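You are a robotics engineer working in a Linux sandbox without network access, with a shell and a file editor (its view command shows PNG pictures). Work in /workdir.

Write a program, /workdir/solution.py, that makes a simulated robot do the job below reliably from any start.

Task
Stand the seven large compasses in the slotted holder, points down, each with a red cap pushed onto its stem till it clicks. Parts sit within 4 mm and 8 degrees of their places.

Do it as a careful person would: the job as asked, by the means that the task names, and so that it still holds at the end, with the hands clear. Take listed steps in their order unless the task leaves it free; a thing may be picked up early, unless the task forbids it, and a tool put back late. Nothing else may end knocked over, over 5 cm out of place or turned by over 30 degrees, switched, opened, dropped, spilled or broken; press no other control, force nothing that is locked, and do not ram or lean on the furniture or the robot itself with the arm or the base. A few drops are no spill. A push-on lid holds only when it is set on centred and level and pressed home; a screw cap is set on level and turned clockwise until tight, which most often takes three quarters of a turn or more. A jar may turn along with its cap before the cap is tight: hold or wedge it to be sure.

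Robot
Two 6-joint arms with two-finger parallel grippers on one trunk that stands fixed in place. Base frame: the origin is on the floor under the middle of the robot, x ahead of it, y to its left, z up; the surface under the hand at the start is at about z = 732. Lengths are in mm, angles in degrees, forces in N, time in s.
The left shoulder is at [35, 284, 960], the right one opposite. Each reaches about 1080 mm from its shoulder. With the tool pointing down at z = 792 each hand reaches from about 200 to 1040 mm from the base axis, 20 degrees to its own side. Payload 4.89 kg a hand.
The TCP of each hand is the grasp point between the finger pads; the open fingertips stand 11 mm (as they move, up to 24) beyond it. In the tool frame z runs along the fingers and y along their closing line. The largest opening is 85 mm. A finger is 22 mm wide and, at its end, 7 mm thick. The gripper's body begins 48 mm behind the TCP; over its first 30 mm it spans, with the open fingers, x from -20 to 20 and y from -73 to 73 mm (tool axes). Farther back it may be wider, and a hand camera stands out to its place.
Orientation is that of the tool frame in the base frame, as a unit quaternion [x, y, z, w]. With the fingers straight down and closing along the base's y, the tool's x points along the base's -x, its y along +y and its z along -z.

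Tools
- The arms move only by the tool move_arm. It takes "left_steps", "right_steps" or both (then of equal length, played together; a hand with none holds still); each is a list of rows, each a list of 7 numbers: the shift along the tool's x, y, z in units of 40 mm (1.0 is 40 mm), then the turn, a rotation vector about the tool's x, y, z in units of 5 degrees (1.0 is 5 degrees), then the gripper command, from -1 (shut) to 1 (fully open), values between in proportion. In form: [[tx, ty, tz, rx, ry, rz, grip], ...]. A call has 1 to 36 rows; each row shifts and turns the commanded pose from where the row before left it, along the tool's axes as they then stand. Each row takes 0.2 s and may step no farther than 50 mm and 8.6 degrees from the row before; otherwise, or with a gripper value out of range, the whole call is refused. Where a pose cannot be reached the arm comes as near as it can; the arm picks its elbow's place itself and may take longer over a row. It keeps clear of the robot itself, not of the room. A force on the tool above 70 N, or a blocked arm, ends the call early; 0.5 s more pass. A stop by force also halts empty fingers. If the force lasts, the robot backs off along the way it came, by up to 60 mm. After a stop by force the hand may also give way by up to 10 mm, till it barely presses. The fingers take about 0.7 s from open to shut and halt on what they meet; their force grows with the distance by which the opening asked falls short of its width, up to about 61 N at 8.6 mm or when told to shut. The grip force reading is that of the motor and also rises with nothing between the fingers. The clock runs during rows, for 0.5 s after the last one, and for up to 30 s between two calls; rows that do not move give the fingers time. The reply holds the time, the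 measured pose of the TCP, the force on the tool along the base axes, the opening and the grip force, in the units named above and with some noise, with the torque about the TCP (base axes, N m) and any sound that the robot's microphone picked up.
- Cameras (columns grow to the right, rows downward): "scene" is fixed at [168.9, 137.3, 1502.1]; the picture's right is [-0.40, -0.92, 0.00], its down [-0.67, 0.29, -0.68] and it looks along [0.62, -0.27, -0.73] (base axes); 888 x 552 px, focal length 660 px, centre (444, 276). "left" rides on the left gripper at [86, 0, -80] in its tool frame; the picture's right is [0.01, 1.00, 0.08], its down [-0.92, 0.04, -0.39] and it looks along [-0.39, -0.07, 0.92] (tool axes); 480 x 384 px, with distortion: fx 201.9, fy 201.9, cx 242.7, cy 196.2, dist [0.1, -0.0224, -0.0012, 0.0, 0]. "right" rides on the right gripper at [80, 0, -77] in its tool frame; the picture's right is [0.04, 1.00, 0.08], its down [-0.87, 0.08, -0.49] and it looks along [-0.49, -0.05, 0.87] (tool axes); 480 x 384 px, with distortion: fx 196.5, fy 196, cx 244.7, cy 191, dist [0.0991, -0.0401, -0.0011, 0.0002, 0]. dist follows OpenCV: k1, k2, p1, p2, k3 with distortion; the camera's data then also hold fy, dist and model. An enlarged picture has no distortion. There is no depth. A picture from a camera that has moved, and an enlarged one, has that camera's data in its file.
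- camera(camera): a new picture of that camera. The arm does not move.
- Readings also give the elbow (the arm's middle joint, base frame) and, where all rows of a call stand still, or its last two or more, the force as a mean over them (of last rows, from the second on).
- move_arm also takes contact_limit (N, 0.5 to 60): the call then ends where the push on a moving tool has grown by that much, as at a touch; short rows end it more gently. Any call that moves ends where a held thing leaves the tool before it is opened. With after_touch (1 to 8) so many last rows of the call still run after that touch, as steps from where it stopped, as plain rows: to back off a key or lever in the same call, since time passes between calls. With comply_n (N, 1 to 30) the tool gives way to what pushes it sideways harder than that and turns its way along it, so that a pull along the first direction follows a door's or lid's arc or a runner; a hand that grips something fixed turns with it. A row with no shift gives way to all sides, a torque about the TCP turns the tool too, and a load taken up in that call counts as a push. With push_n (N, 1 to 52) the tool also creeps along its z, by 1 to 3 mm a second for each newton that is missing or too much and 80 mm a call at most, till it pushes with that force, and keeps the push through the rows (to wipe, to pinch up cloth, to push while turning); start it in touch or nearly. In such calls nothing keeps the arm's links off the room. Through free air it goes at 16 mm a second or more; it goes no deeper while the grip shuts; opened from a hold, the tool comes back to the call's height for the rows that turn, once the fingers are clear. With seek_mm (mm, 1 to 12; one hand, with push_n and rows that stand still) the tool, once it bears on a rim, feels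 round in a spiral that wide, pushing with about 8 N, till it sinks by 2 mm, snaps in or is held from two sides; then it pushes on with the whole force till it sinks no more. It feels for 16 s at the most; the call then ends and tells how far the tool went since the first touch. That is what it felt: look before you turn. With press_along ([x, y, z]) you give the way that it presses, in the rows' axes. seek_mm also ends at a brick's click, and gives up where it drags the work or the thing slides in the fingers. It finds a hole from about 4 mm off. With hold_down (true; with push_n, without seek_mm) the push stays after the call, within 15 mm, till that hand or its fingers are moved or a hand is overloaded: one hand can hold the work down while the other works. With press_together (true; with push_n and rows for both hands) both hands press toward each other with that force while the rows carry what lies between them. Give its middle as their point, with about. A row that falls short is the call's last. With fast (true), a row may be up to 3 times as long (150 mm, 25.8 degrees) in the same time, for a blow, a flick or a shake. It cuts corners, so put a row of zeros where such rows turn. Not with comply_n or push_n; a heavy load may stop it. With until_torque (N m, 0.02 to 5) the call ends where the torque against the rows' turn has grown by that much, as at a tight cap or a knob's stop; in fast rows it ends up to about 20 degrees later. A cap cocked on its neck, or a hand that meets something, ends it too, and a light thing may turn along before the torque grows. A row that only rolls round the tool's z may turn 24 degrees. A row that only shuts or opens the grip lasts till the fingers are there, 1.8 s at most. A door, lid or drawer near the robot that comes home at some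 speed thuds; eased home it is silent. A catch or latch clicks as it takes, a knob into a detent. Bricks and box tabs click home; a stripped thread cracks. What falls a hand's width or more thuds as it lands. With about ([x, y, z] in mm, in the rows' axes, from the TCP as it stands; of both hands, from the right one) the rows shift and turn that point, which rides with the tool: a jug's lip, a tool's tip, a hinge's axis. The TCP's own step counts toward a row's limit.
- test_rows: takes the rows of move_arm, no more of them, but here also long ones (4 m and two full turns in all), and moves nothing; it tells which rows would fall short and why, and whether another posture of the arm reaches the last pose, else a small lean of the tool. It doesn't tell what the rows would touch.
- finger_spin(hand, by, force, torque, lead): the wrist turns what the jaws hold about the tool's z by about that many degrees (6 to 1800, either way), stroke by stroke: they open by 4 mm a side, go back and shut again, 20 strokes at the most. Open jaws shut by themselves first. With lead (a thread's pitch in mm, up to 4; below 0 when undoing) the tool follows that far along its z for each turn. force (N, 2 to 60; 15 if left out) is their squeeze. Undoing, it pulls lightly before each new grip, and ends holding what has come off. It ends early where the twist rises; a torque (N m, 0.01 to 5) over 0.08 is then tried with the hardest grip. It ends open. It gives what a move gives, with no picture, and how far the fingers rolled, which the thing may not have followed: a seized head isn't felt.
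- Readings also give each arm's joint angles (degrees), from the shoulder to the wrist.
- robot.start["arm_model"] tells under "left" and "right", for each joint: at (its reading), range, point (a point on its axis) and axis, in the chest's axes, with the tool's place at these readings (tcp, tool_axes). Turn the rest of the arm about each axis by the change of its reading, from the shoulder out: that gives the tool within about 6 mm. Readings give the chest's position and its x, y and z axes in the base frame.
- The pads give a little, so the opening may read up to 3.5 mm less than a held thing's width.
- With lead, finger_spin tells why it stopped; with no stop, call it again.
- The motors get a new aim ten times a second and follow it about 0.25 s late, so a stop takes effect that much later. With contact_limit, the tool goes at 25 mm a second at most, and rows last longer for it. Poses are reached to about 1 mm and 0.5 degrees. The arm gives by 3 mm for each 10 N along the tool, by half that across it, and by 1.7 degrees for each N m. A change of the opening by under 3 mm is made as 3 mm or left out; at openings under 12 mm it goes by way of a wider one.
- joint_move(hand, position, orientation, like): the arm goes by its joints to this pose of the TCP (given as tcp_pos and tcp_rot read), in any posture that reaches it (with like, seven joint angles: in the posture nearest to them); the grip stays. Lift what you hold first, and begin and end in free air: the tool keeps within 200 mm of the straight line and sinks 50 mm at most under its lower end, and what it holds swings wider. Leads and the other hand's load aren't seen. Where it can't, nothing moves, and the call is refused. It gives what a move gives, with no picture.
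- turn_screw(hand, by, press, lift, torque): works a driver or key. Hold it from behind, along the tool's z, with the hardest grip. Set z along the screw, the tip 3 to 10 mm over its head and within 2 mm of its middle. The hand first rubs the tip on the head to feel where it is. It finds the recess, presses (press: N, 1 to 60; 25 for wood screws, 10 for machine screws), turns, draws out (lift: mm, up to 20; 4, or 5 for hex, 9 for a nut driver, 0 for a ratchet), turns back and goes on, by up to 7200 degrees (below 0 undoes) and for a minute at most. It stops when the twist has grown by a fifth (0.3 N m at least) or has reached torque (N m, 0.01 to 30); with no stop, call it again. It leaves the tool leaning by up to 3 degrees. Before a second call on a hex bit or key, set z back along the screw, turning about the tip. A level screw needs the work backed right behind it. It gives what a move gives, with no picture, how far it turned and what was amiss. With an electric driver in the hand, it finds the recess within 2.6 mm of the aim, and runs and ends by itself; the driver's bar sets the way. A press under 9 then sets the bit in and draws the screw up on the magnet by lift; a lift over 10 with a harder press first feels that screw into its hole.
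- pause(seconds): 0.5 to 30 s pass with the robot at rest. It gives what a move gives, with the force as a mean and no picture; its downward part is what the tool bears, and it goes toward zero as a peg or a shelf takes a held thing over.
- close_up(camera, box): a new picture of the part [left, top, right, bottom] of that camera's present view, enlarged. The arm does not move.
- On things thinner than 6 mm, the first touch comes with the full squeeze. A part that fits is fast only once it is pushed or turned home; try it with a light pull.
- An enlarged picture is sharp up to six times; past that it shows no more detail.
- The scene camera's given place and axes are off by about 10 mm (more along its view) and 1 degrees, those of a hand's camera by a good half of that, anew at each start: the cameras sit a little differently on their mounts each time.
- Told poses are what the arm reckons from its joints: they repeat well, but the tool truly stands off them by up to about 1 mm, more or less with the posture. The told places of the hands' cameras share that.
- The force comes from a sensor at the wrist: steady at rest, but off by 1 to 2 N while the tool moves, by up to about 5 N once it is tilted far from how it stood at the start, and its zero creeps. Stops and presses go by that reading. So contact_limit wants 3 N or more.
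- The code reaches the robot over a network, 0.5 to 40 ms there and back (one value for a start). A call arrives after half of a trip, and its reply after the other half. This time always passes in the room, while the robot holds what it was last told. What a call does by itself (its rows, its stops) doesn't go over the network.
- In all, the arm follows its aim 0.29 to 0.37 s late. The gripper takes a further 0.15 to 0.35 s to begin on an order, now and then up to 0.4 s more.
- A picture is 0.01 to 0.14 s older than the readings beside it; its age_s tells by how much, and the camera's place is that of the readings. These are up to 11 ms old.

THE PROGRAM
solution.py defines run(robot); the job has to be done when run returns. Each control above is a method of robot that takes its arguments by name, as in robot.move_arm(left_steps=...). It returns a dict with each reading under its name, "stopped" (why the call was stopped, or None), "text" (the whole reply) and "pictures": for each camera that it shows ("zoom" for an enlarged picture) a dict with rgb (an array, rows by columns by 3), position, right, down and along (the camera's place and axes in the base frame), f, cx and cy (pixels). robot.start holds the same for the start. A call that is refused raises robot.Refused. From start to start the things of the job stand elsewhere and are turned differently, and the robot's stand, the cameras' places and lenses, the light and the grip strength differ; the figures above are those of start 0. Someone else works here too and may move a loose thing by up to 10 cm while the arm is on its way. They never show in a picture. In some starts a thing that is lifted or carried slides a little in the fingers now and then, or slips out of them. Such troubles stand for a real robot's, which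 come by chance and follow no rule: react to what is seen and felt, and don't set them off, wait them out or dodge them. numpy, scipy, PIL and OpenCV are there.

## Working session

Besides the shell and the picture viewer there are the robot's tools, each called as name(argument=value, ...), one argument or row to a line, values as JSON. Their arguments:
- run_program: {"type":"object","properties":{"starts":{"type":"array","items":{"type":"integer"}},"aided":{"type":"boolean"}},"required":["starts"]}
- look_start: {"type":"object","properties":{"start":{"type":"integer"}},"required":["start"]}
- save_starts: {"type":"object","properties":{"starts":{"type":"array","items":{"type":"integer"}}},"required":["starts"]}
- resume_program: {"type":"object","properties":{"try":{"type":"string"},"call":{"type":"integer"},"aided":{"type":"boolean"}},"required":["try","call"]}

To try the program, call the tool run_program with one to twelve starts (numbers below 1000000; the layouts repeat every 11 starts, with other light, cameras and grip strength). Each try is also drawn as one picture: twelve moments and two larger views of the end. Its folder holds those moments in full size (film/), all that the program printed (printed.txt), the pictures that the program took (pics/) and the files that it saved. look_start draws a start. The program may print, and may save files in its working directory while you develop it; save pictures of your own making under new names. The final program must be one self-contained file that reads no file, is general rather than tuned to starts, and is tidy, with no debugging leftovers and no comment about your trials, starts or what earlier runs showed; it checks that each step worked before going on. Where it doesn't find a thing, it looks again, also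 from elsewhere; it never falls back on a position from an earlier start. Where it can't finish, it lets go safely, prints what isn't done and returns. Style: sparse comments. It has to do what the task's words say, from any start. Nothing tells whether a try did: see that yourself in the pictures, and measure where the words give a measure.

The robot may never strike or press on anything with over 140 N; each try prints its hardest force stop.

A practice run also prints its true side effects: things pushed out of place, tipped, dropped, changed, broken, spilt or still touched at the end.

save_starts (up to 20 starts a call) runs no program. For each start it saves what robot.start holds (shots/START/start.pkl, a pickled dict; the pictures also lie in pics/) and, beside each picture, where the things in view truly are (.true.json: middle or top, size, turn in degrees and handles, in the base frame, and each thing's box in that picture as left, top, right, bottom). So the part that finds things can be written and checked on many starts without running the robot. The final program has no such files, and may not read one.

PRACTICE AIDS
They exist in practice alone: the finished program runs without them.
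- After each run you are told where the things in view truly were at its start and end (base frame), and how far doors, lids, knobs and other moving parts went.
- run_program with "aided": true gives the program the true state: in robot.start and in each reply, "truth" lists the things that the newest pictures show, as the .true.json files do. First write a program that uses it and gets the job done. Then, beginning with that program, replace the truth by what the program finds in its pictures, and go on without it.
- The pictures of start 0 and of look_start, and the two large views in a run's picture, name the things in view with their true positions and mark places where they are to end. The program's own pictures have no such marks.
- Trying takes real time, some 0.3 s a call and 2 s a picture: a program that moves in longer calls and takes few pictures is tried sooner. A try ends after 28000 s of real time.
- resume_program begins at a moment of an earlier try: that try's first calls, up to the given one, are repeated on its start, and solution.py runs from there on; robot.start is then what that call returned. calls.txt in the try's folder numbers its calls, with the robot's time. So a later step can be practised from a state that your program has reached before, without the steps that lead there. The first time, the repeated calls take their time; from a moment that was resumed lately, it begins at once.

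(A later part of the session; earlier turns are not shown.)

run_program(
  starts=[44,45,46,58,48,49,39,51,52,53,43],
)

```text
start 44: the program ran to its end; ended at 1025 s after 616 calls; force stops 0; side effects: none; picture: runs/042_start44/film.png
truly, at the start (base frame, mm): large compass middle [988.0, -45.0, 750.0], turned 174.0 degrees; large compass middle [948.0, -63.0, 750.0], turned -7.0 degrees; large compass middle [888.0, -60.0, 750.0], turned -171.0 degrees; large compass middle [851.0, -52.0, 750.0], turned 178.0 degrees; large compass middle [818.0, -49.0, 750.0], turned -11.0 degrees; large compass middle [773.0, -36.0, 750.0], turned 172.0 degrees; large compass middle [726.0, -48.0, 750.0], turned 177.0 degrees; red cap middle [659.0, -26.0, 736.0], turned -28.0 degrees; red cap middle [776.0, -215.0, 736.0], turned 75.0 degrees; red cap middle [449.0, -103.0, 736.0], turned -83.0 degrees; red cap middle [575.0, -223.0, 736.0], turned 111.0 degrees; red cap middle [755.0, -254.0, 742.0], turned -48.0 degrees; red cap middle [513.0, -122.0, 742.0], turned 51.0 degrees; red cap middle [431.0, -282.0, 736.0], turned 93.0 degrees; leaflet middle [751.0, -470.0, 855.0], turned -174.0 degrees; pencil leg middle [723.0, -21.0, 750.0], turned to -0.0 degrees (shut 0.0, open 60.0)
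truly, at the end (base frame, mm): large compass middle [593.0, -285.0, 822.0], turned 179.0 degrees; large compass middle [817.0, -280.0, 822.0], turned 1.0 degrees; large compass middle [863.0, -279.0, 822.0], turned -179.0 degrees; large compass middle [684.0, -284.0, 822.0], turned -180.0 degrees; large compass middle [638.0, -284.0, 822.0], turned 0.0 degrees; large compass middle [774.0, -281.0, 822.0], turned -178.0 degrees; large compass middle [729.0, -282.0, 822.0], turned -180.0 degrees; red cap middle [729.0, -282.0, 893.0], turned 68.0 degrees; red cap middle [684.0, -284.0, 893.0], turned 67.0 degrees; red cap middle [817.0, -280.0, 893.0], turned 143.0 degrees; red cap middle [638.0, -284.0, 893.0], turned 67.0 degrees; red cap middle [774.0, -281.0, 893.0], turned 114.0 degrees; red cap middle [863.0, -279.0, 893.0], turned 69.0 degrees; red cap middle [593.0, -285.0, 893.0], turned 151.0 degrees; pencil leg middle [589.0, -285.0, 795.0], turned to 0.0 degrees (shut 0.0, open 60.0); pencil leg middle [642.0, -284.0, 795.0], turned to 0.2 degrees (shut 0.0, open 60.0)
truly, parts that move: pencil leg turns from 0 (shut) to 60 (open) degrees: -0 at the start, -0 to 0.3 on the way, 0 at the end; pencil leg turns from 0 (shut) to 60 (open) degrees: -0 at the start, -0 to -0 on the way, 0 at the end; pencil leg turns from 0 (shut) to 60 (open) degrees: -0 at the start, -0 to -0 on the way, -0 at the end; pencil leg turns from 0 (shut) to 60 (open) degrees: 0 at the start, 0 to 0 on the way, 0 at the end; pencil leg turns from 0 (shut) to 60 (open) degrees: 0 at the start, 0 to 0 on the way, 0 at the end; pencil leg turns from 0 (shut) to 60 (open) degrees: 0 at the start, 0 to 0 on the way, 0 at the end; pencil leg turns from 0 (shut) to 60 (open) degrees: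 -0 at the start, -0 to -0 on the way, -0 at the end; pencil leg turns from 0 (shut) to 60 (open) degrees: 0 at the start, 0 to 0 on the way, 0 at the end
Done: seven compasses stand in the holder, each with its cap clicked on.

start 45: the program ran to its end; ended at 979 s after 593 calls; force stops 0; side effects: none; picture: runs/042_start45/film.png
truly, at the start (base frame, mm): large compass middle [727.0, 326.0, 740.0], turned -79.0 degrees; large compass middle [740.0, 264.0, 740.0], turned 99.0 degrees; large compass middle [727.0, 225.0, 740.0], turned -85.0 degrees; large compass middle [727.0, 187.0, 740.0], turned -99.0 degrees; large compass middle [728.0, 148.0, 740.0], turned 77.0 degrees; large compass middle [695.0, 100.0, 740.0], turned -86.0 degrees; large compass middle [724.0, 58.0, 740.0], turned -98.0 degrees; red cap middle [665.0, -270.0, 725.0], turned 81.0 degrees; red cap middle [791.0, -315.0, 725.0], turned -69.0 degrees; red cap middle [669.0, -156.0, 725.0], turned -34.0 degrees; red cap middle [828.0, -76.0, 725.0], turned 54.0 degrees; red cap middle [773.0, -242.0, 731.0], turned 44.0 degrees; red cap middle [752.0, -17.0, 725.0], turned -117.0 degrees; red cap middle [690.0, -117.0, 731.0], turned 90.0 degrees; peg board middle [751.0, -175.0, 726.0], turned -74.0 degrees; pencil leg middle [701.0, 218.0, 740.0], turned to 0.0 degrees (shut 0.0, open 60.0)
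truly, at the end (base frame, mm): large compass middle [900.0, -8.0, 811.0], turned -92.0 degrees; large compass middle [903.0, 36.0, 811.0], turned 88.0 degrees; large compass middle [903.0, 81.0, 811.0], turned -92.0 degrees; large compass middle [896.0, -143.0, 811.0], turned -91.0 degrees; large compass middle [900.0, -54.0, 811.0], turned 88.0 degrees; large compass middle [905.0, 126.0, 811.0], turned -94.0 degrees; large compass middle [897.0, -98.0, 811.0], turned -92.0 degrees; red cap middle [900.0, -8.0, 881.0], turned -170.0 degrees; red cap middle [903.0, 36.0, 881.0], turned -158.0 degrees; red cap middle [900.0, -54.0, 881.0], turned -103.0 degrees; red cap middle [905.0, 126.0, 881.0], turned 175.0 degrees; red cap middle [903.0, 81.0, 881.0], turned 173.0 degrees; red cap middle [897.0, -98.0, 881.0], turned -158.0 degrees; red cap middle [896.0, -143.0, 881.0], turned -143.0 degrees
truly, parts that move: pencil leg turns from 0 (shut) to 60 (open) degrees: 0 at the start, 0 to 0 on the way, 0 at the end; pencil leg turns from 0 (shut) to 60 (open) degrees: 0 at the start, 0 to 0 on the way, 0 at the end; pencil leg turns from 0 (shut) to 60 (open) degrees: 0 at the start, 0 to 0 on the way, 0 at the end; pencil leg turns from 0 (shut) to 60 (open) degrees: 0 at the start, 0 to 0 on the way, -0 at the end; pencil leg turns from 0 (shut) to 60 (open) degrees: 0 at the start, 0 to 0 on the way, 0 at the end; pencil leg turns from 0 (shut) to 60 (open) degrees: 0 at the start, 0 to 0 on the way, 0 at the end; pencil leg turns from 0 (shut) to 60 (open) degrees: 0 at the start, 0 to 0 on the way, 0 at the end; pencil leg turns from 0 (shut) to 60 (open) degrees: 0 at the start, 0 to 0 on the way, 0 at the end
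Done: seven compasses stand in the holder, each with its cap clicked on.

start 46: the program ran to its end; ended at 1353 s after 729 calls; force stops 0; side effects: none; picture: runs/042_start46/film.png
truly, at the start (base frame, mm): large compass middle [1015.0, -58.0, 757.0], turned 175.0 degrees; large compass middle [984.0, -39.0, 757.0], turned -17.0 degrees; large compass middle [935.0, -41.0, 757.0], turned 164.0 degrees; large compass middle [899.0, -28.0, 757.0], turned 167.0 degrees; large compass middle [867.0, -9.0, 757.0], turned -20.0 degrees; large compass middle [827.0, 4.0, 757.0], turned 163.0 degrees; large compass middle [788.0, 17.0, 757.0], turned 161.0 degrees; red cap middle [617.0, -82.0, 741.0], turned 130.0 degrees; red cap middle [511.0, -251.0, 741.0], turned -8.0 degrees; red cap middle [697.0, -154.0, 741.0], turned 80.0 degrees; red cap middle [523.0, -20.0, 741.0], turned -27.0 degrees; red cap middle [699.0, -122.0, 741.0], turned 131.0 degrees; red cap middle [590.0, -132.0, 741.0], turned 97.0 degrees; red cap middle [650.0, -119.0, 741.0], turned -58.0 degrees; peg board middle [641.0, 38.0, 742.0], turned 21.0 degrees
truly, at the end (base frame, mm): large compass middle [755.0, -191.0, 827.0], turned -175.0 degrees; large compass middle [799.0, -186.0, 827.0], turned 5.0 degrees; large compass middle [844.0, -181.0, 827.0], turned -175.0 degrees; large compass middle [709.0, -196.0, 827.0], turned -173.0 degrees; large compass middle [887.0, -177.0, 827.0], turned 8.0 degrees; large compass middle [664.0, -202.0, 827.0], turned -174.0 degrees; large compass middle [619.0, -206.0, 827.0], turned -175.0 degrees; red cap middle [709.0, -196.0, 897.0], turned 91.0 degrees; red cap middle [799.0, -186.0, 897.0], turned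 117.0 degrees; red cap middle [887.0, -177.0, 897.0], turned 78.0 degrees; red cap middle [664.0, -202.0, 897.0], turned 74.0 degrees; red cap middle [755.0, -191.0, 897.0], turned 58.0 degrees; red cap middle [619.0, -206.0, 897.0], turned 114.0 degrees; red cap middle [844.0, -181.0, 897.0], turned 115.0 degrees; pencil leg middle [615.0, -206.0, 800.0], turned to 0.1 degrees (shut 0.0, open 60.0); pencil leg middle [659.0, -202.0, 800.0], turned to 0.0 degrees (shut 0.0, open 60.0)
truly, parts that move: pencil leg turns from 0 (shut) to 60 (open) degrees: -0 at the start, -0 to 0.7 on the way, 0.7 at the end; pencil leg turns from 0 (shut) to 60 (open) degrees: -0 at the start, -0 to -0 on the way, -0 at the end; pencil leg turns from 0 (shut) to 60 (open) degrees: -0 at the start, -0 to -0 on the way, -0 at the end; pencil leg turns from 0 (shut) to 60 (open) degrees: -0 at the start, -0 to -0 on the way, -0 at the end; pencil leg turns from 0 (shut) to 60 (open) degrees: -0 at the start, -0 to -0 on the way, 0 at the end; pencil leg turns from 0 (shut) to 60 (open) degrees: 0 at the start, 0 to 0 on the way, 0 at the end; pencil leg turns from 0 (shut) to 60 (open) degrees: 0 at the start, 0 to 0 on the way, 0 at the end; pencil leg turns from 0 (shut) to 60 (open) degrees: -0 at the start, -0 to -0 on the way, 0 at the end
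Done: seven compasses stand in the holder, each with its cap clicked on.

start 58: the program ran to its end; ended at 1501 s after 906 calls; force stops 0; side effects: none; picture: runs/042_start58/film.png
truly, at the start (base frame, mm): large compass middle [1068.0, -266.0, 759.0], turned 162.0 degrees; large compass middle [1014.0, -238.0, 758.0], turned -5.0 degrees; large compass middle [974.0, -253.0, 759.0], turned 172.0 degrees; large compass middle [936.0, -248.0, 759.0], turned 164.0 degrees; large compass middle [887.0, -227.0, 759.0], turned -7.0 degrees; large compass middle [836.0, -214.0, 758.0], turned 172.0 degrees; large compass middle [793.0, -217.0, 759.0], turned 168.0 degrees; red cap middle [698.0, -248.0, 744.0], turned 145.0 degrees; red cap middle [541.0, -365.0, 744.0], turned 1.0 degrees; red cap middle [617.0, -300.0, 750.0], turned -177.0 degrees; red cap middle [699.0, -144.0, 744.0], turned 105.0 degrees; red cap middle [860.0, -372.0, 744.0], turned -68.0 degrees; red cap middle [633.0, -125.0, 744.0], turned 43.0 degrees; red cap middle [560.0, -246.0, 750.0], turned 30.0 degrees; peg board middle [563.0, -273.0, 745.0], turned 172.0 degrees; pencil leg middle [794.0, -190.0, 758.0], turned to 0.0 degrees (shut 0.0, open 60.0)
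truly, at the end (base frame, mm): large compass middle [697.0, -430.0, 830.0], turned -179.0 degrees; large compass middle [652.0, -431.0, 830.0], turned 3.0 degrees; large compass middle [832.0, -428.0, 830.0], turned -179.0 degrees; large compass middle [877.0, -427.0, 830.0], turned -178.0 degrees; large compass middle [742.0, -430.0, 830.0], turned 2.0 degrees; large compass middle [786.0, -427.0, 830.0], turned -178.0 degrees; large compass middle [606.0, -433.0, 830.0], turned 180.0 degrees; red cap middle [786.0, -427.0, 900.0], turned 58.0 degrees; red cap middle [832.0, -428.0, 900.0], turned 10.0 degrees; red cap middle [652.0, -431.0, 900.0], turned 71.0 degrees; red cap middle [606.0, -433.0, 900.0], turned 54.0 degrees; red cap middle [877.0, -427.0, 900.0], turned -170.0 degrees; red cap middle [742.0, -430.0, 900.0], turned -53.0 degrees; red cap middle [697.0, -430.0, 900.0], turned 45.0 degrees; pencil leg middle [602.0, -433.0, 803.0], turned to 0.2 degrees (shut 0.0, open 60.0); peg board middle [563.0, -275.0, 745.0], turned 171.0 degrees
truly, parts that move: pencil leg turns from 0 (shut) to 60 (open) degrees: 0 at the start, 0 to 0.2 on the way, 0.2 at the end; pencil leg turns from 0 (shut) to 60 (open) degrees: 0 at the start, 0 to 0 on the way, 0 at the end; pencil leg turns from 0 (shut) to 60 (open) degrees: 0 at the start, 0 to 0 on the way, 0 at the end; pencil leg turns from 0 (shut) to 60 (open) degrees: 0 at the start, 0 to 0 on the way, 0 at the end; pencil leg turns from 0 (shut) to 60 (open) degrees: 0 at the start, 0 to 0 on the way, 0 at the end; pencil leg turns from 0 (shut) to 60 (open) degrees: 0 at the start, 0 to 0 on the way, 0 at the end; pencil leg turns from 0 (shut) to 60 (open) degrees: 0 at the start, 0 to 0 on the way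, 0 at the end; pencil leg turns from 0 (shut) to 60 (open) degrees: 0 at the start, 0 to 0 on the way, 0 at the end
Done: seven compasses stand in the holder, each with its cap clicked on.

start 48: the program ran to its end; ended at 1220 s after 702 calls; force stops 0; side effects: none; picture: runs/042_start48/film.png
truly, at the start (base frame, mm): large compass middle [1023.0, -137.0, 756.0], turned -178.0 degrees; large compass middle [987.0, -117.0, 759.0], turned -2.0 degrees; large compass middle [951.0, -124.0, 759.0], turned 171.0 degrees; large compass middle [901.0, -115.0, 759.0], turned 179.0 degrees; large compass middle [851.0, -123.0, 759.0], turned 5.0 degrees; large compass middle [815.0, -114.0, 759.0], turned 180.0 degrees; large compass middle [768.0, -91.0, 759.0], turned -178.0 degrees; red cap middle [675.0, -36.0, 743.0], turned 9.0 degrees; red cap middle [613.0, -58.0, 743.0], turned -130.0 degrees; red cap middle [694.0, -91.0, 743.0], turned 1.0 degrees; red cap middle [527.0, -51.0, 743.0], turned 50.0 degrees; red cap middle [629.0, -257.0, 747.0], turned 122.0 degrees; red cap middle [530.0, -97.0, 743.0], turned 114.0 degrees; red cap middle [523.0, -344.0, 743.0], turned 127.0 degrees; leaflet middle [770.0, -456.0, 863.0], turned 179.0 degrees; peg board middle [513.0, -153.0, 744.0], turned -178.0 degrees
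truly, at the end (base frame, mm): large compass middle [869.0, -293.0, 829.0], turned 179.0 degrees; large compass middle [687.0, -292.0, 829.0], turned -1.0 degrees; large compass middle [643.0, -291.0, 829.0], turned 178.0 degrees; large compass middle [777.0, -293.0, 829.0], turned 180.0 degrees; large compass middle [733.0, -292.0, 829.0], turned 0.0 degrees; large compass middle [597.0, -291.0, 829.0], turned 180.0 degrees; large compass middle [822.0, -293.0, 829.0], turned 179.0 degrees; red cap middle [733.0, -292.0, 900.0], turned 90.0 degrees; red cap middle [643.0, -291.0, 900.0], turned 66.0 degrees; red cap middle [777.0, -293.0, 900.0], turned 78.0 degrees; red cap middle [597.0, -291.0, 900.0], turned 95.0 degrees; red cap middle [869.0, -293.0, 900.0], turned 111.0 degrees; red cap middle [822.0, -293.0, 900.0], turned 22.0 degrees; red cap middle [687.0, -292.0, 900.0], turned 75.0 degrees; pencil leg middle [592.0, -291.0, 802.0], turned to -0.0 degrees (shut 0.0, open 60.0); pencil leg middle [639.0, -291.0, 802.0], turned to 0.0 degrees (shut 0.0, open 60.0)
truly, parts that move: pencil leg turns from 0 (shut) to 60 (open) degrees: 0 at the start, 0 to 0.3 on the way, 0 at the end; pencil leg turns from 0 (shut) to 60 (open) degrees: 0 at the start, 0 to 0 on the way, 0 at the end; pencil leg turns from 0 (shut) to 60 (open) degrees: 0 at the start, 0 to 0 on the way, 0 at the end; pencil leg turns from 0 (shut) to 60 (open) degrees: 0 at the start, 0 to 0 on the way, 0 at the end; pencil leg turns from 0 (shut) to 60 (open) degrees: 0 at the start, 0 to 0 on the way, 0 at the end; pencil leg turns from 0 (shut) to 60 (open) degrees: 0 at the start, 0 to 0 on the way, 0 at the end; pencil leg turns from 0 (shut) to 60 (open) degrees: 0 at the start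, 0 to 0 on the way, 0 at the end; pencil leg turns from 0 (shut) to 60 (open) degrees: 0 at the start, 0 to 0 on the way, 0 at the end
Done: seven compasses stand in the holder, each with its cap clicked on.

start 49: the program ran to its end; ended at 1405 s after 776 calls; force stops 0; side effects: none; picture: runs/042_start49/film.png
truly, at the start (base frame, mm): large compass middle [1061.0, -200.0, 750.0], turned -176.0 degrees; large compass middle [1026.0, -202.0, 750.0], turned -6.0 degrees; large compass middle [982.0, -198.0, 750.0], turned 176.0 degrees; large compass middle [937.0, -201.0, 750.0], turned -176.0 degrees; large compass middle [900.0, -205.0, 750.0], turned -6.0 degrees; large compass middle [850.0, -188.0, 750.0], turned 176.0 degrees; large compass middle [807.0, -184.0, 750.0], turned 174.0 degrees; red cap middle [534.0, -180.0, 741.0], turned -180.0 degrees; red cap middle [529.0, -295.0, 735.0], turned -21.0 degrees; red cap middle [516.0, -234.0, 741.0], turned 126.0 degrees; red cap middle [515.0, -345.0, 735.0], turned 81.0 degrees; red cap middle [412.0, -154.0, 735.0], turned 49.0 degrees; red cap middle [435.0, -264.0, 735.0], turned 131.0 degrees; red cap middle [718.0, -264.0, 735.0], turned -97.0 degrees; leaflet middle [610.0, -542.0, 868.0], turned -173.0 degrees; peg board middle [574.0, -202.0, 736.0], turned -168.0 degrees
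truly, at the end (base frame, mm): large compass middle [784.0, -347.0, 821.0], turned -180.0 degrees; large compass middle [873.0, -347.0, 821.0], turned 0.0 degrees; large compass middle [739.0, -349.0, 821.0], turned -179.0 degrees; large compass middle [695.0, -349.0, 821.0], turned 179.0 degrees; large compass middle [830.0, -348.0, 821.0], turned 2.0 degrees; large compass middle [605.0, -352.0, 821.0], turned -179.0 degrees; large compass middle [649.0, -350.0, 821.0], turned -179.0 degrees; red cap middle [739.0, -349.0, 891.0], turned 81.0 degrees; red cap middle [873.0, -347.0, 891.0], turned -153.0 degrees; red cap middle [605.0, -352.0, 891.0], turned 113.0 degrees; red cap middle [830.0, -348.0, 891.0], turned 80.0 degrees; red cap middle [695.0, -349.0, 891.0], turned 97.0 degrees; red cap middle [649.0, -350.0, 891.0], turned 67.0 degrees; red cap middle [784.0, -347.0, 891.0], turned 102.0 degrees; pencil leg middle [600.0, -352.0, 794.0], turned to 0.0 degrees (shut 0.0, open 60.0); pencil leg middle [645.0, -350.0, 794.0], turned to -0.0 degrees (shut 0.0, open 60.0)
truly, parts that move: pencil leg turns from 0 (shut) to 60 (open) degrees: -0 at the start, -0 to 0.1 on the way, -0 at the end; pencil leg turns from 0 (shut) to 60 (open) degrees: -0 at the start, -0 to -0 on the way, -0 at the end; pencil leg turns from 0 (shut) to 60 (open) degrees: -0 at the start, -0 to -0 on the way, -0 at the end; pencil leg turns from 0 (shut) to 60 (open) degrees: 0 at the start, 0 to 0 on the way, 0 at the end; pencil leg turns from 0 (shut) to 60 (open) degrees: -0 at the start, -0 to -0 on the way, -0 at the end; pencil leg turns from 0 (shut) to 60 (open) degrees: 0 at the start, 0 to 0 on the way, 0 at the end; pencil leg turns from 0 (shut) to 60 (open) degrees: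 0 at the start, 0 to 0 on the way, 0 at the end; pencil leg turns from 0 (shut) to 60 (open) degrees: 0 at the start, 0 to 0 on the way, 0 at the end
Done: seven compasses stand in the holder, each with its cap clicked on.

start 39: the program ran to its end; ended at 1470 s after 848 calls; force stops 0; side effects: none; picture: runs/042_start39/film.png
truly, at the start (base frame, mm): large compass middle [1023.0, -168.0, 758.0], turned 175.0 degrees; large compass middle [976.0, -160.0, 758.0], turned 2.0 degrees; large compass middle [918.0, -126.0, 758.0], turned 179.0 degrees; large compass middle [879.0, -147.0, 758.0], turned -176.0 degrees; large compass middle [842.0, -149.0, 758.0], turned -12.0 degrees; large compass middle [801.0, -137.0, 758.0], turned 170.0 degrees; large compass middle [764.0, -124.0, 758.0], turned 171.0 degrees; red cap middle [666.0, -4.0, 743.0], turned 92.0 degrees; red cap middle [567.0, -111.0, 749.0], turned 143.0 degrees; red cap middle [425.0, -253.0, 743.0], turned -115.0 degrees; red cap middle [600.0, -31.0, 743.0], turned -31.0 degrees; red cap middle [611.0, -225.0, 743.0], turned 34.0 degrees; red cap middle [695.0, -209.0, 743.0], turned 170.0 degrees; red cap middle [600.0, 68.0, 743.0], turned 2.0 degrees; leaflet middle [641.0, -451.0, 867.0], turned 176.0 degrees; peg board middle [580.0, -138.0, 744.0], turned 177.0 degrees
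truly, at the end (base frame, mm): large compass middle [804.0, -279.0, 829.0], turned 179.0 degrees; large compass middle [578.0, -277.0, 829.0], turned 0.0 degrees; large compass middle [623.0, -278.0, 829.0], turned 178.0 degrees; large compass middle [758.0, -280.0, 829.0], turned 176.0 degrees; large compass middle [847.0, -279.0, 829.0], turned -1.0 degrees; large compass middle [714.0, -278.0, 829.0], turned -180.0 degrees; large compass middle [668.0, -278.0, 829.0], turned 179.0 degrees; red cap middle [623.0, -278.0, 899.0], turned 65.0 degrees; red cap middle [758.0, -280.0, 899.0], turned 101.0 degrees; red cap middle [714.0, -278.0, 899.0], turned 77.0 degrees; red cap middle [668.0, -278.0, 899.0], turned 66.0 degrees; red cap middle [847.0, -279.0, 899.0], turned 49.0 degrees; red cap middle [804.0, -279.0, 899.0], turned 69.0 degrees; red cap middle [578.0, -277.0, 899.0], turned 77.0 degrees; pencil leg middle [582.0, -277.0, 802.0], turned to 0.3 degrees (shut 0.0, open 60.0); pencil leg middle [618.0, -278.0, 802.0], turned to 0.0 degrees (shut 0.0, open 60.0)
truly, parts that move: pencil leg turns from 0 (shut) to 60 (open) degrees: -0 at the start, -0 to -0 on the way, 0 at the end; pencil leg turns from 0 (shut) to 60 (open) degrees: 0 at the start, 0 to 0 on the way, 0 at the end; pencil leg turns from 0 (shut) to 60 (open) degrees: 0 at the start, 0 to 0.3 on the way, -0 at the end; pencil leg turns from 0 (shut) to 60 (open) degrees: 0 at the start, 0 to 0 on the way, 0 at the end; pencil leg turns from 0 (shut) to 60 (open) degrees: 0 at the start, 0 to 0 on the way, 0 at the end; pencil leg turns from 0 (shut) to 60 (open) degrees: 0.1 at the start, 0.1 to 0.1 on the way, 0.1 at the end; pencil leg turns from 0 (shut) to 60 (open) degrees: 0.1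 at the start, 0.1 to 0.1 on the way, 0.1 at the end; pencil leg turns from 0 (shut) to 60 (open) degrees: 0.1 at the start, 0.1 to 0.1 on the way, 0.1 at the end
Done: seven compasses stand in the holder, each with its cap clicked on.

start 51: the program ran to its end; ended at 1224 s after 668 calls; force stops 0; side effects: none; picture: runs/042_start51/film.png
truly, at the start (base frame, mm): large compass middle [1048.0, -234.0, 752.0], turned 155.0 degrees; large compass middle [1012.0, -212.0, 752.0], turned -22.0 degrees; large compass middle [971.0, -190.0, 752.0], turned 160.0 degrees; large compass middle [929.0, -181.0, 752.0], turned 159.0 degrees; large compass middle [886.0, -178.0, 752.0], turned -15.0 degrees; large compass middle [855.0, -147.0, 752.0], turned 147.0 degrees; large compass middle [809.0, -148.0, 752.0], turned 148.0 degrees; red cap middle [676.0, -248.0, 743.0], turned 170.0 degrees; red cap middle [445.0, -132.0, 737.0], turned -71.0 degrees; red cap middle [618.0, -118.0, 737.0], turned -13.0 degrees; red cap middle [612.0, -162.0, 737.0], turned 20.0 degrees; red cap middle [717.0, -191.0, 737.0], turned 120.0 degrees; red cap middle [712.0, -58.0, 737.0], turned 20.0 degrees; red cap middle [538.0, -290.0, 743.0], turned 155.0 degrees; leaflet middle [801.0, -537.0, 864.0], turned -179.0 degrees; peg board middle [599.0, -245.0, 738.0], turned -155.0 degrees
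truly, at the end (base frame, mm): large compass middle [830.0, -354.0, 822.0], turned -177.0 degrees; large compass middle [873.0, -350.0, 822.0], turned 4.0 degrees; large compass middle [785.0, -356.0, 822.0], turned -177.0 degrees; large compass middle [693.0, -360.0, 822.0], turned -176.0 degrees; large compass middle [739.0, -359.0, 822.0], turned 3.0 degrees; large compass middle [918.0, -348.0, 822.0], turned -177.0 degrees; large compass middle [650.0, -365.0, 822.0], turned -178.0 degrees; red cap middle [650.0, -365.0, 893.0], turned 146.0 degrees; red cap middle [830.0, -354.0, 893.0], turned 82.0 degrees; red cap middle [785.0, -356.0, 893.0], turned 79.0 degrees; red cap middle [918.0, -348.0, 893.0], turned 116.0 degrees; red cap middle [873.0, -350.0, 893.0], turned 97.0 degrees; red cap middle [739.0, -359.0, 893.0], turned 115.0 degrees; red cap middle [693.0, -360.0, 893.0], turned 141.0 degrees; pencil leg middle [646.0, -365.0, 796.0], turned to -0.0 degrees (shut 0.0, open 60.0); pencil leg middle [688.0, -361.0, 796.0], turned to 0.0 degrees (shut 0.0, open 60.0)
truly, parts that move: pencil leg turns from 0 (shut) to 60 (open) degrees: 0 at the start, 0 to 0.1 on the way, 0.1 at the end; pencil leg turns from 0 (shut) to 60 (open) degrees: 0 at the start, 0 to 0 on the way, 0 at the end; pencil leg turns from 0 (shut) to 60 (open) degrees: 0 at the start, 0 to 0 on the way, 0 at the end; pencil leg turns from 0 (shut) to 60 (open) degrees: 0 at the start, 0 to 0 on the way, 0 at the end; pencil leg turns from 0 (shut) to 60 (open) degrees: 0 at the start, 0 to 0 on the way, 0 at the end; pencil leg turns from 0 (shut) to 60 (open) degrees: -0 at the start, -0 to -0 on the way, 0 at the end; pencil leg turns from 0 (shut) to 60 (open) degrees: 0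 at the start, 0 to 0 on the way, 0 at the end; pencil leg turns from 0 (shut) to 60 (open) degrees: 0 at the start, 0 to 0 on the way, 0 at the end
Done: seven compasses stand in the holder, each with its cap clicked on.

start 52: the program ran to its end; ended at 1566 s after 1174 calls; force stops 0; side effects: none; picture: runs/042_start52/film.png
truly, at the start (base frame, mm): large compass middle [773.0, 225.0, 742.0], turned -96.0 degrees; large compass middle [743.0, 173.0, 742.0], turned 89.0 degrees; large compass middle [724.0, 141.0, 742.0], turned -97.0 degrees; large compass middle [737.0, 102.0, 742.0], turned -102.0 degrees; large compass middle [748.0, 47.0, 742.0], turned 87.0 degrees; large compass middle [726.0, -4.0, 742.0], turned -106.0 degrees; large compass middle [734.0, -52.0, 742.0], turned -99.0 degrees; red cap middle [903.0, -245.0, 726.0], turned -117.0 degrees; red cap middle [813.0, -245.0, 731.0], turned -143.0 degrees; red cap middle [869.0, -127.0, 726.0], turned -73.0 degrees; red cap middle [654.0, -293.0, 726.0], turned -102.0 degrees; red cap middle [701.0, -346.0, 726.0], turned 45.0 degrees; red cap middle [718.0, -87.0, 726.0], turned 172.0 degrees; red cap middle [795.0, -132.0, 731.0], turned 172.0 degrees; pencil leg middle [746.0, 224.0, 742.0], turned to -0.0 degrees (shut 0.0, open 60.0); pencil leg middle [717.0, 178.0, 742.0], turned to 0.0 degrees (shut 0.0, open 60.0)
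truly, at the end (base frame, mm): large compass middle [951.0, -79.0, 812.0], turned -92.0 degrees; large compass middle [957.0, 56.0, 812.0], turned 89.0 degrees; large compass middle [958.0, 101.0, 812.0], turned -92.0 degrees; large compass middle [823.0, 367.0, 726.0], turned -148.0 degrees; large compass middle [953.0, -35.0, 812.0], turned 88.0 degrees; large compass middle [949.0, -169.0, 812.0], turned -93.0 degrees; large compass middle [951.0, -125.0, 812.0], turned -89.0 degrees; red cap middle [958.0, 101.0, 882.0], turned 169.0 degrees; red cap middle [951.0, -125.0, 882.0], turned -150.0 degrees; red cap middle [869.0, -127.0, 726.0], turned -73.0 degrees; red cap middle [953.0, -35.0, 882.0], turned -126.0 degrees; red cap middle [951.0, -79.0, 882.0], turned 178.0 degrees; red cap middle [957.0, 56.0, 882.0], turned -158.0 degrees; red cap middle [949.0, -169.0, 882.0], turned -126.0 degrees
truly, parts that move: pencil leg turns from 0 (shut) to 60 (open) degrees: -0 at the start, -0 to -0 on the way, 0 at the end; pencil leg turns from 0 (shut) to 60 (open) degrees: 0 at the start, 0 to 0 on the way, -0 at the end; pencil leg turns from 0 (shut) to 60 (open) degrees: 0 at the start, 0 to 0 on the way, 0 at the end; pencil leg turns from 0 (shut) to 60 (open) degrees: 0 at the start, 0 to 0 on the way, 0 at the end; pencil leg turns from 0 (shut) to 60 (open) degrees: 0 at the start, 0 to 0 on the way, 0 at the end; pencil leg turns from 0 (shut) to 60 (open) degrees: -0 at the start, -0 to -0 on the way, -0 at the end; pencil leg turns from 0 (shut) to 60 (open) degrees: 0 at the start, 0 to 0 on the way, 0 at the end; pencil leg turns from 0 (shut) to 60 (open) degrees: -0 at the start, -0 to -0 on the way, -0 at the end
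Not done: 1 slots are empty, 1 caps are not clicked on and 1 compasses are not squared up (no part is found that can be taken).

start 53: the program ran to its end; ended at 1141 s after 633 calls; force stops 0; side effects: none; picture: runs/042_start53/film.png
truly, at the start (base frame, mm): large compass middle [1014.0, -180.0, 754.0], turned 148.0 degrees; large compass middle [983.0, -169.0, 754.0], turned -42.0 degrees; large compass middle [929.0, -146.0, 754.0], turned 151.0 degrees; large compass middle [907.0, -123.0, 754.0], turned 141.0 degrees; large compass middle [855.0, -104.0, 754.0], turned -27.0 degrees; large compass middle [816.0, -75.0, 754.0], turned 146.0 degrees; large compass middle [775.0, -61.0, 754.0], turned 145.0 degrees; red cap middle [476.0, 57.0, 738.0], turned -86.0 degrees; red cap middle [573.0, -23.0, 738.0], turned 24.0 degrees; red cap middle [613.0, 94.0, 738.0], turned 57.0 degrees; red cap middle [534.0, -190.0, 738.0], turned 155.0 degrees; red cap middle [413.0, -205.0, 738.0], turned 111.0 degrees; red cap middle [505.0, 28.0, 738.0], turned 110.0 degrees; red cap middle [828.0, 34.0, 738.0], turned 148.0 degrees; leaflet middle [646.0, -423.0, 867.0], turned -175.0 degrees; peg board middle [558.0, -108.0, 739.0], turned -180.0 degrees
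truly, at the end (base frame, mm): large compass middle [842.0, -260.0, 824.0], turned -179.0 degrees; large compass middle [662.0, -259.0, 824.0], turned 0.0 degrees; large compass middle [753.0, -259.0, 824.0], turned -180.0 degrees; large compass middle [798.0, -260.0, 824.0], turned 180.0 degrees; large compass middle [709.0, -260.0, 824.0], turned 0.0 degrees; large compass middle [618.0, -260.0, 824.0], turned -180.0 degrees; large compass middle [573.0, -260.0, 824.0], turned 179.0 degrees; red cap middle [753.0, -259.0, 894.0], turned 78.0 degrees; red cap middle [842.0, -260.0, 894.0], turned 90.0 degrees; red cap middle [798.0, -260.0, 894.0], turned 91.0 degrees; red cap middle [709.0, -260.0, 894.0], turned 78.0 degrees; red cap middle [662.0, -259.0, 894.0], turned 31.0 degrees; red cap middle [573.0, -260.0, 894.0], turned 65.0 degrees; red cap middle [618.0, -260.0, 894.0], turned 77.0 degrees; pencil leg middle [613.0, -260.0, 797.0], turned to 0.0 degrees (shut 0.0, open 60.0); leaflet middle [646.0, -423.0, 867.0], turned -175.0 degrees
truly, parts that move: pencil leg turns from 0 (shut) to 60 (open) degrees: 0 at the start, 0 to 0 on the way, 0 at the end; pencil leg turns from 0 (shut) to 60 (open) degrees: 0 at the start, 0 to 0 on the way, 0 at the end; pencil leg turns from 0 (shut) to 60 (open) degrees: 0 at the start, 0 to 0 on the way, 0 at the end; pencil leg turns from 0 (shut) to 60 (open) degrees: 0 at the start, 0 to 0.1 on the way, 0 at the end; pencil leg turns from 0 (shut) to 60 (open) degrees: 0 at the start, 0 to 0 on the way, 0 at the end; pencil leg turns from 0 (shut) to 60 (open) degrees: -0 at the start, -0 to -0 on the way, -0 at the end; pencil leg turns from 0 (shut) to 60 (open) degrees: 0 at the start, 0 to 0 on the way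, 0 at the end; pencil leg turns from 0 (shut) to 60 (open) degrees: 0 at the start, 0 to 0 on the way, 0 at the end
Done: seven compasses stand in the holder, each with its cap clicked on.

start 43: the program ran to its end; ended at 1158 s after 683 calls; force stops 0; side effects: none; picture: runs/042_start43/film.png
truly, at the start (base frame, mm): large compass middle [980.0, -40.0, 753.0], turned -171.0 degrees; large compass middle [942.0, -56.0, 752.0], turned 0.0 degrees; large compass middle [903.0, -66.0, 752.0], turned 173.0 degrees; large compass middle [858.0, -58.0, 752.0], turned -179.0 degrees; large compass middle [809.0, -66.0, 752.0], turned 6.0 degrees; large compass middle [773.0, -51.0, 753.0], turned -176.0 degrees; large compass middle [715.0, -73.0, 752.0], turned 172.0 degrees; red cap middle [627.0, -186.0, 736.0], turned 17.0 degrees; red cap middle [709.0, -198.0, 736.0], turned 178.0 degrees; red cap middle [444.0, -35.0, 736.0], turned 152.0 degrees; red cap middle [541.0, -54.0, 742.0], turned -98.0 degrees; red cap middle [435.0, -168.0, 736.0], turned 67.0 degrees; red cap middle [659.0, 29.0, 736.0], turned -104.0 degrees; red cap middle [467.0, -281.0, 736.0], turned 64.0 degrees; leaflet middle [840.0, -440.0, 858.0], turned 172.0 degrees; peg board middle [586.0, -59.0, 737.0], turned -177.0 degrees
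truly, at the end (base frame, mm): large compass middle [573.0, -265.0, 822.0], turned 179.0 degrees; large compass middle [753.0, -261.0, 822.0], turned -1.0 degrees; large compass middle [708.0, -264.0, 822.0], turned 179.0 degrees; large compass middle [798.0, -263.0, 822.0], turned 180.0 degrees; large compass middle [662.0, -264.0, 822.0], turned 1.0 degrees; large compass middle [617.0, -262.0, 822.0], turned -179.0 degrees; large compass middle [843.0, -261.0, 822.0], turned 179.0 degrees; red cap middle [708.0, -264.0, 893.0], turned 67.0 degrees; red cap middle [798.0, -263.0, 893.0], turned 67.0 degrees; red cap middle [617.0, -262.0, 893.0], turned 79.0 degrees; red cap middle [843.0, -261.0, 893.0], turned 86.0 degrees; red cap middle [573.0, -265.0, 893.0], turned 151.0 degrees; red cap middle [662.0, -264.0, 893.0], turned 73.0 degrees; red cap middle [753.0, -261.0, 893.0], turned 146.0 degrees; pencil leg middle [612.0, -262.0, 795.0], turned to -0.0 degrees (shut 0.0, open 60.0); pencil leg middle [667.0, -264.0, 795.0], turned to 0.3 degrees (shut 0.0, open 60.0)
truly, parts that move: pencil leg turns from 0 (shut) to 60 (open) degrees: -0 at the start, -0 to 0.1 on the way, 0 at the end; pencil leg turns from 0 (shut) to 60 (open) degrees: 0 at the start, 0 to 0 on the way, 0 at the end; pencil leg turns from 0 (shut) to 60 (open) degrees: -0 at the start, -0 to -0 on the way, -0 at the end; pencil leg turns from 0 (shut) to 60 (open) degrees: -0 at the start, -0 to -0 on the way, 0 at the end; pencil leg turns from 0 (shut) to 60 (open) degrees: -0 at the start, -0 to -0 on the way, -0 at the end; pencil leg turns from 0 (shut) to 60 (open) degrees: 0 at the start, 0 to 0 on the way, 0 at the end; pencil leg turns from 0 (shut) to 60 (open) degrees: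 -0 at the start, -0 to -0 on the way, -0 at the end; pencil leg turns from 0 (shut) to 60 (open) degrees: 0 at the start, 0 to 0 on the way, 0 at the end
Done: seven compasses stand in the holder, each with its cap clicked on.
```

```bash
cd /workdir && ls runs | tail -15 && cat runs/042_start52/printed.txt && wc -l runs/042_start52/calls.txt && ls runs/042_start52 runs/042_start52/film
```

```text
038_start4012
039_start60004
040_start4012
041_start60004
042_start39
042_start43
042_start44
042_start45
042_start46
042_start48
042_start49
042_start51
042_start52
042_start53
042_start58
Not done: 1 slots are empty, 1 caps are not clicked on and 1 compasses are not squared up (no part is found that can be taken).
1174 runs/042_start52/calls.txt
runs/042_start52:
calls.txt
film
film.png
pics
printed.txt
solution.py

runs/042_start52/film:
00_0s.png
01_46s.png
02_98s.png
03_180s.png
04_284s.png
05_445s.png
06_642s.png
07_750s.png
08_913s.png
09_1129s.png
10_1329s.png
11_1566s.png
```

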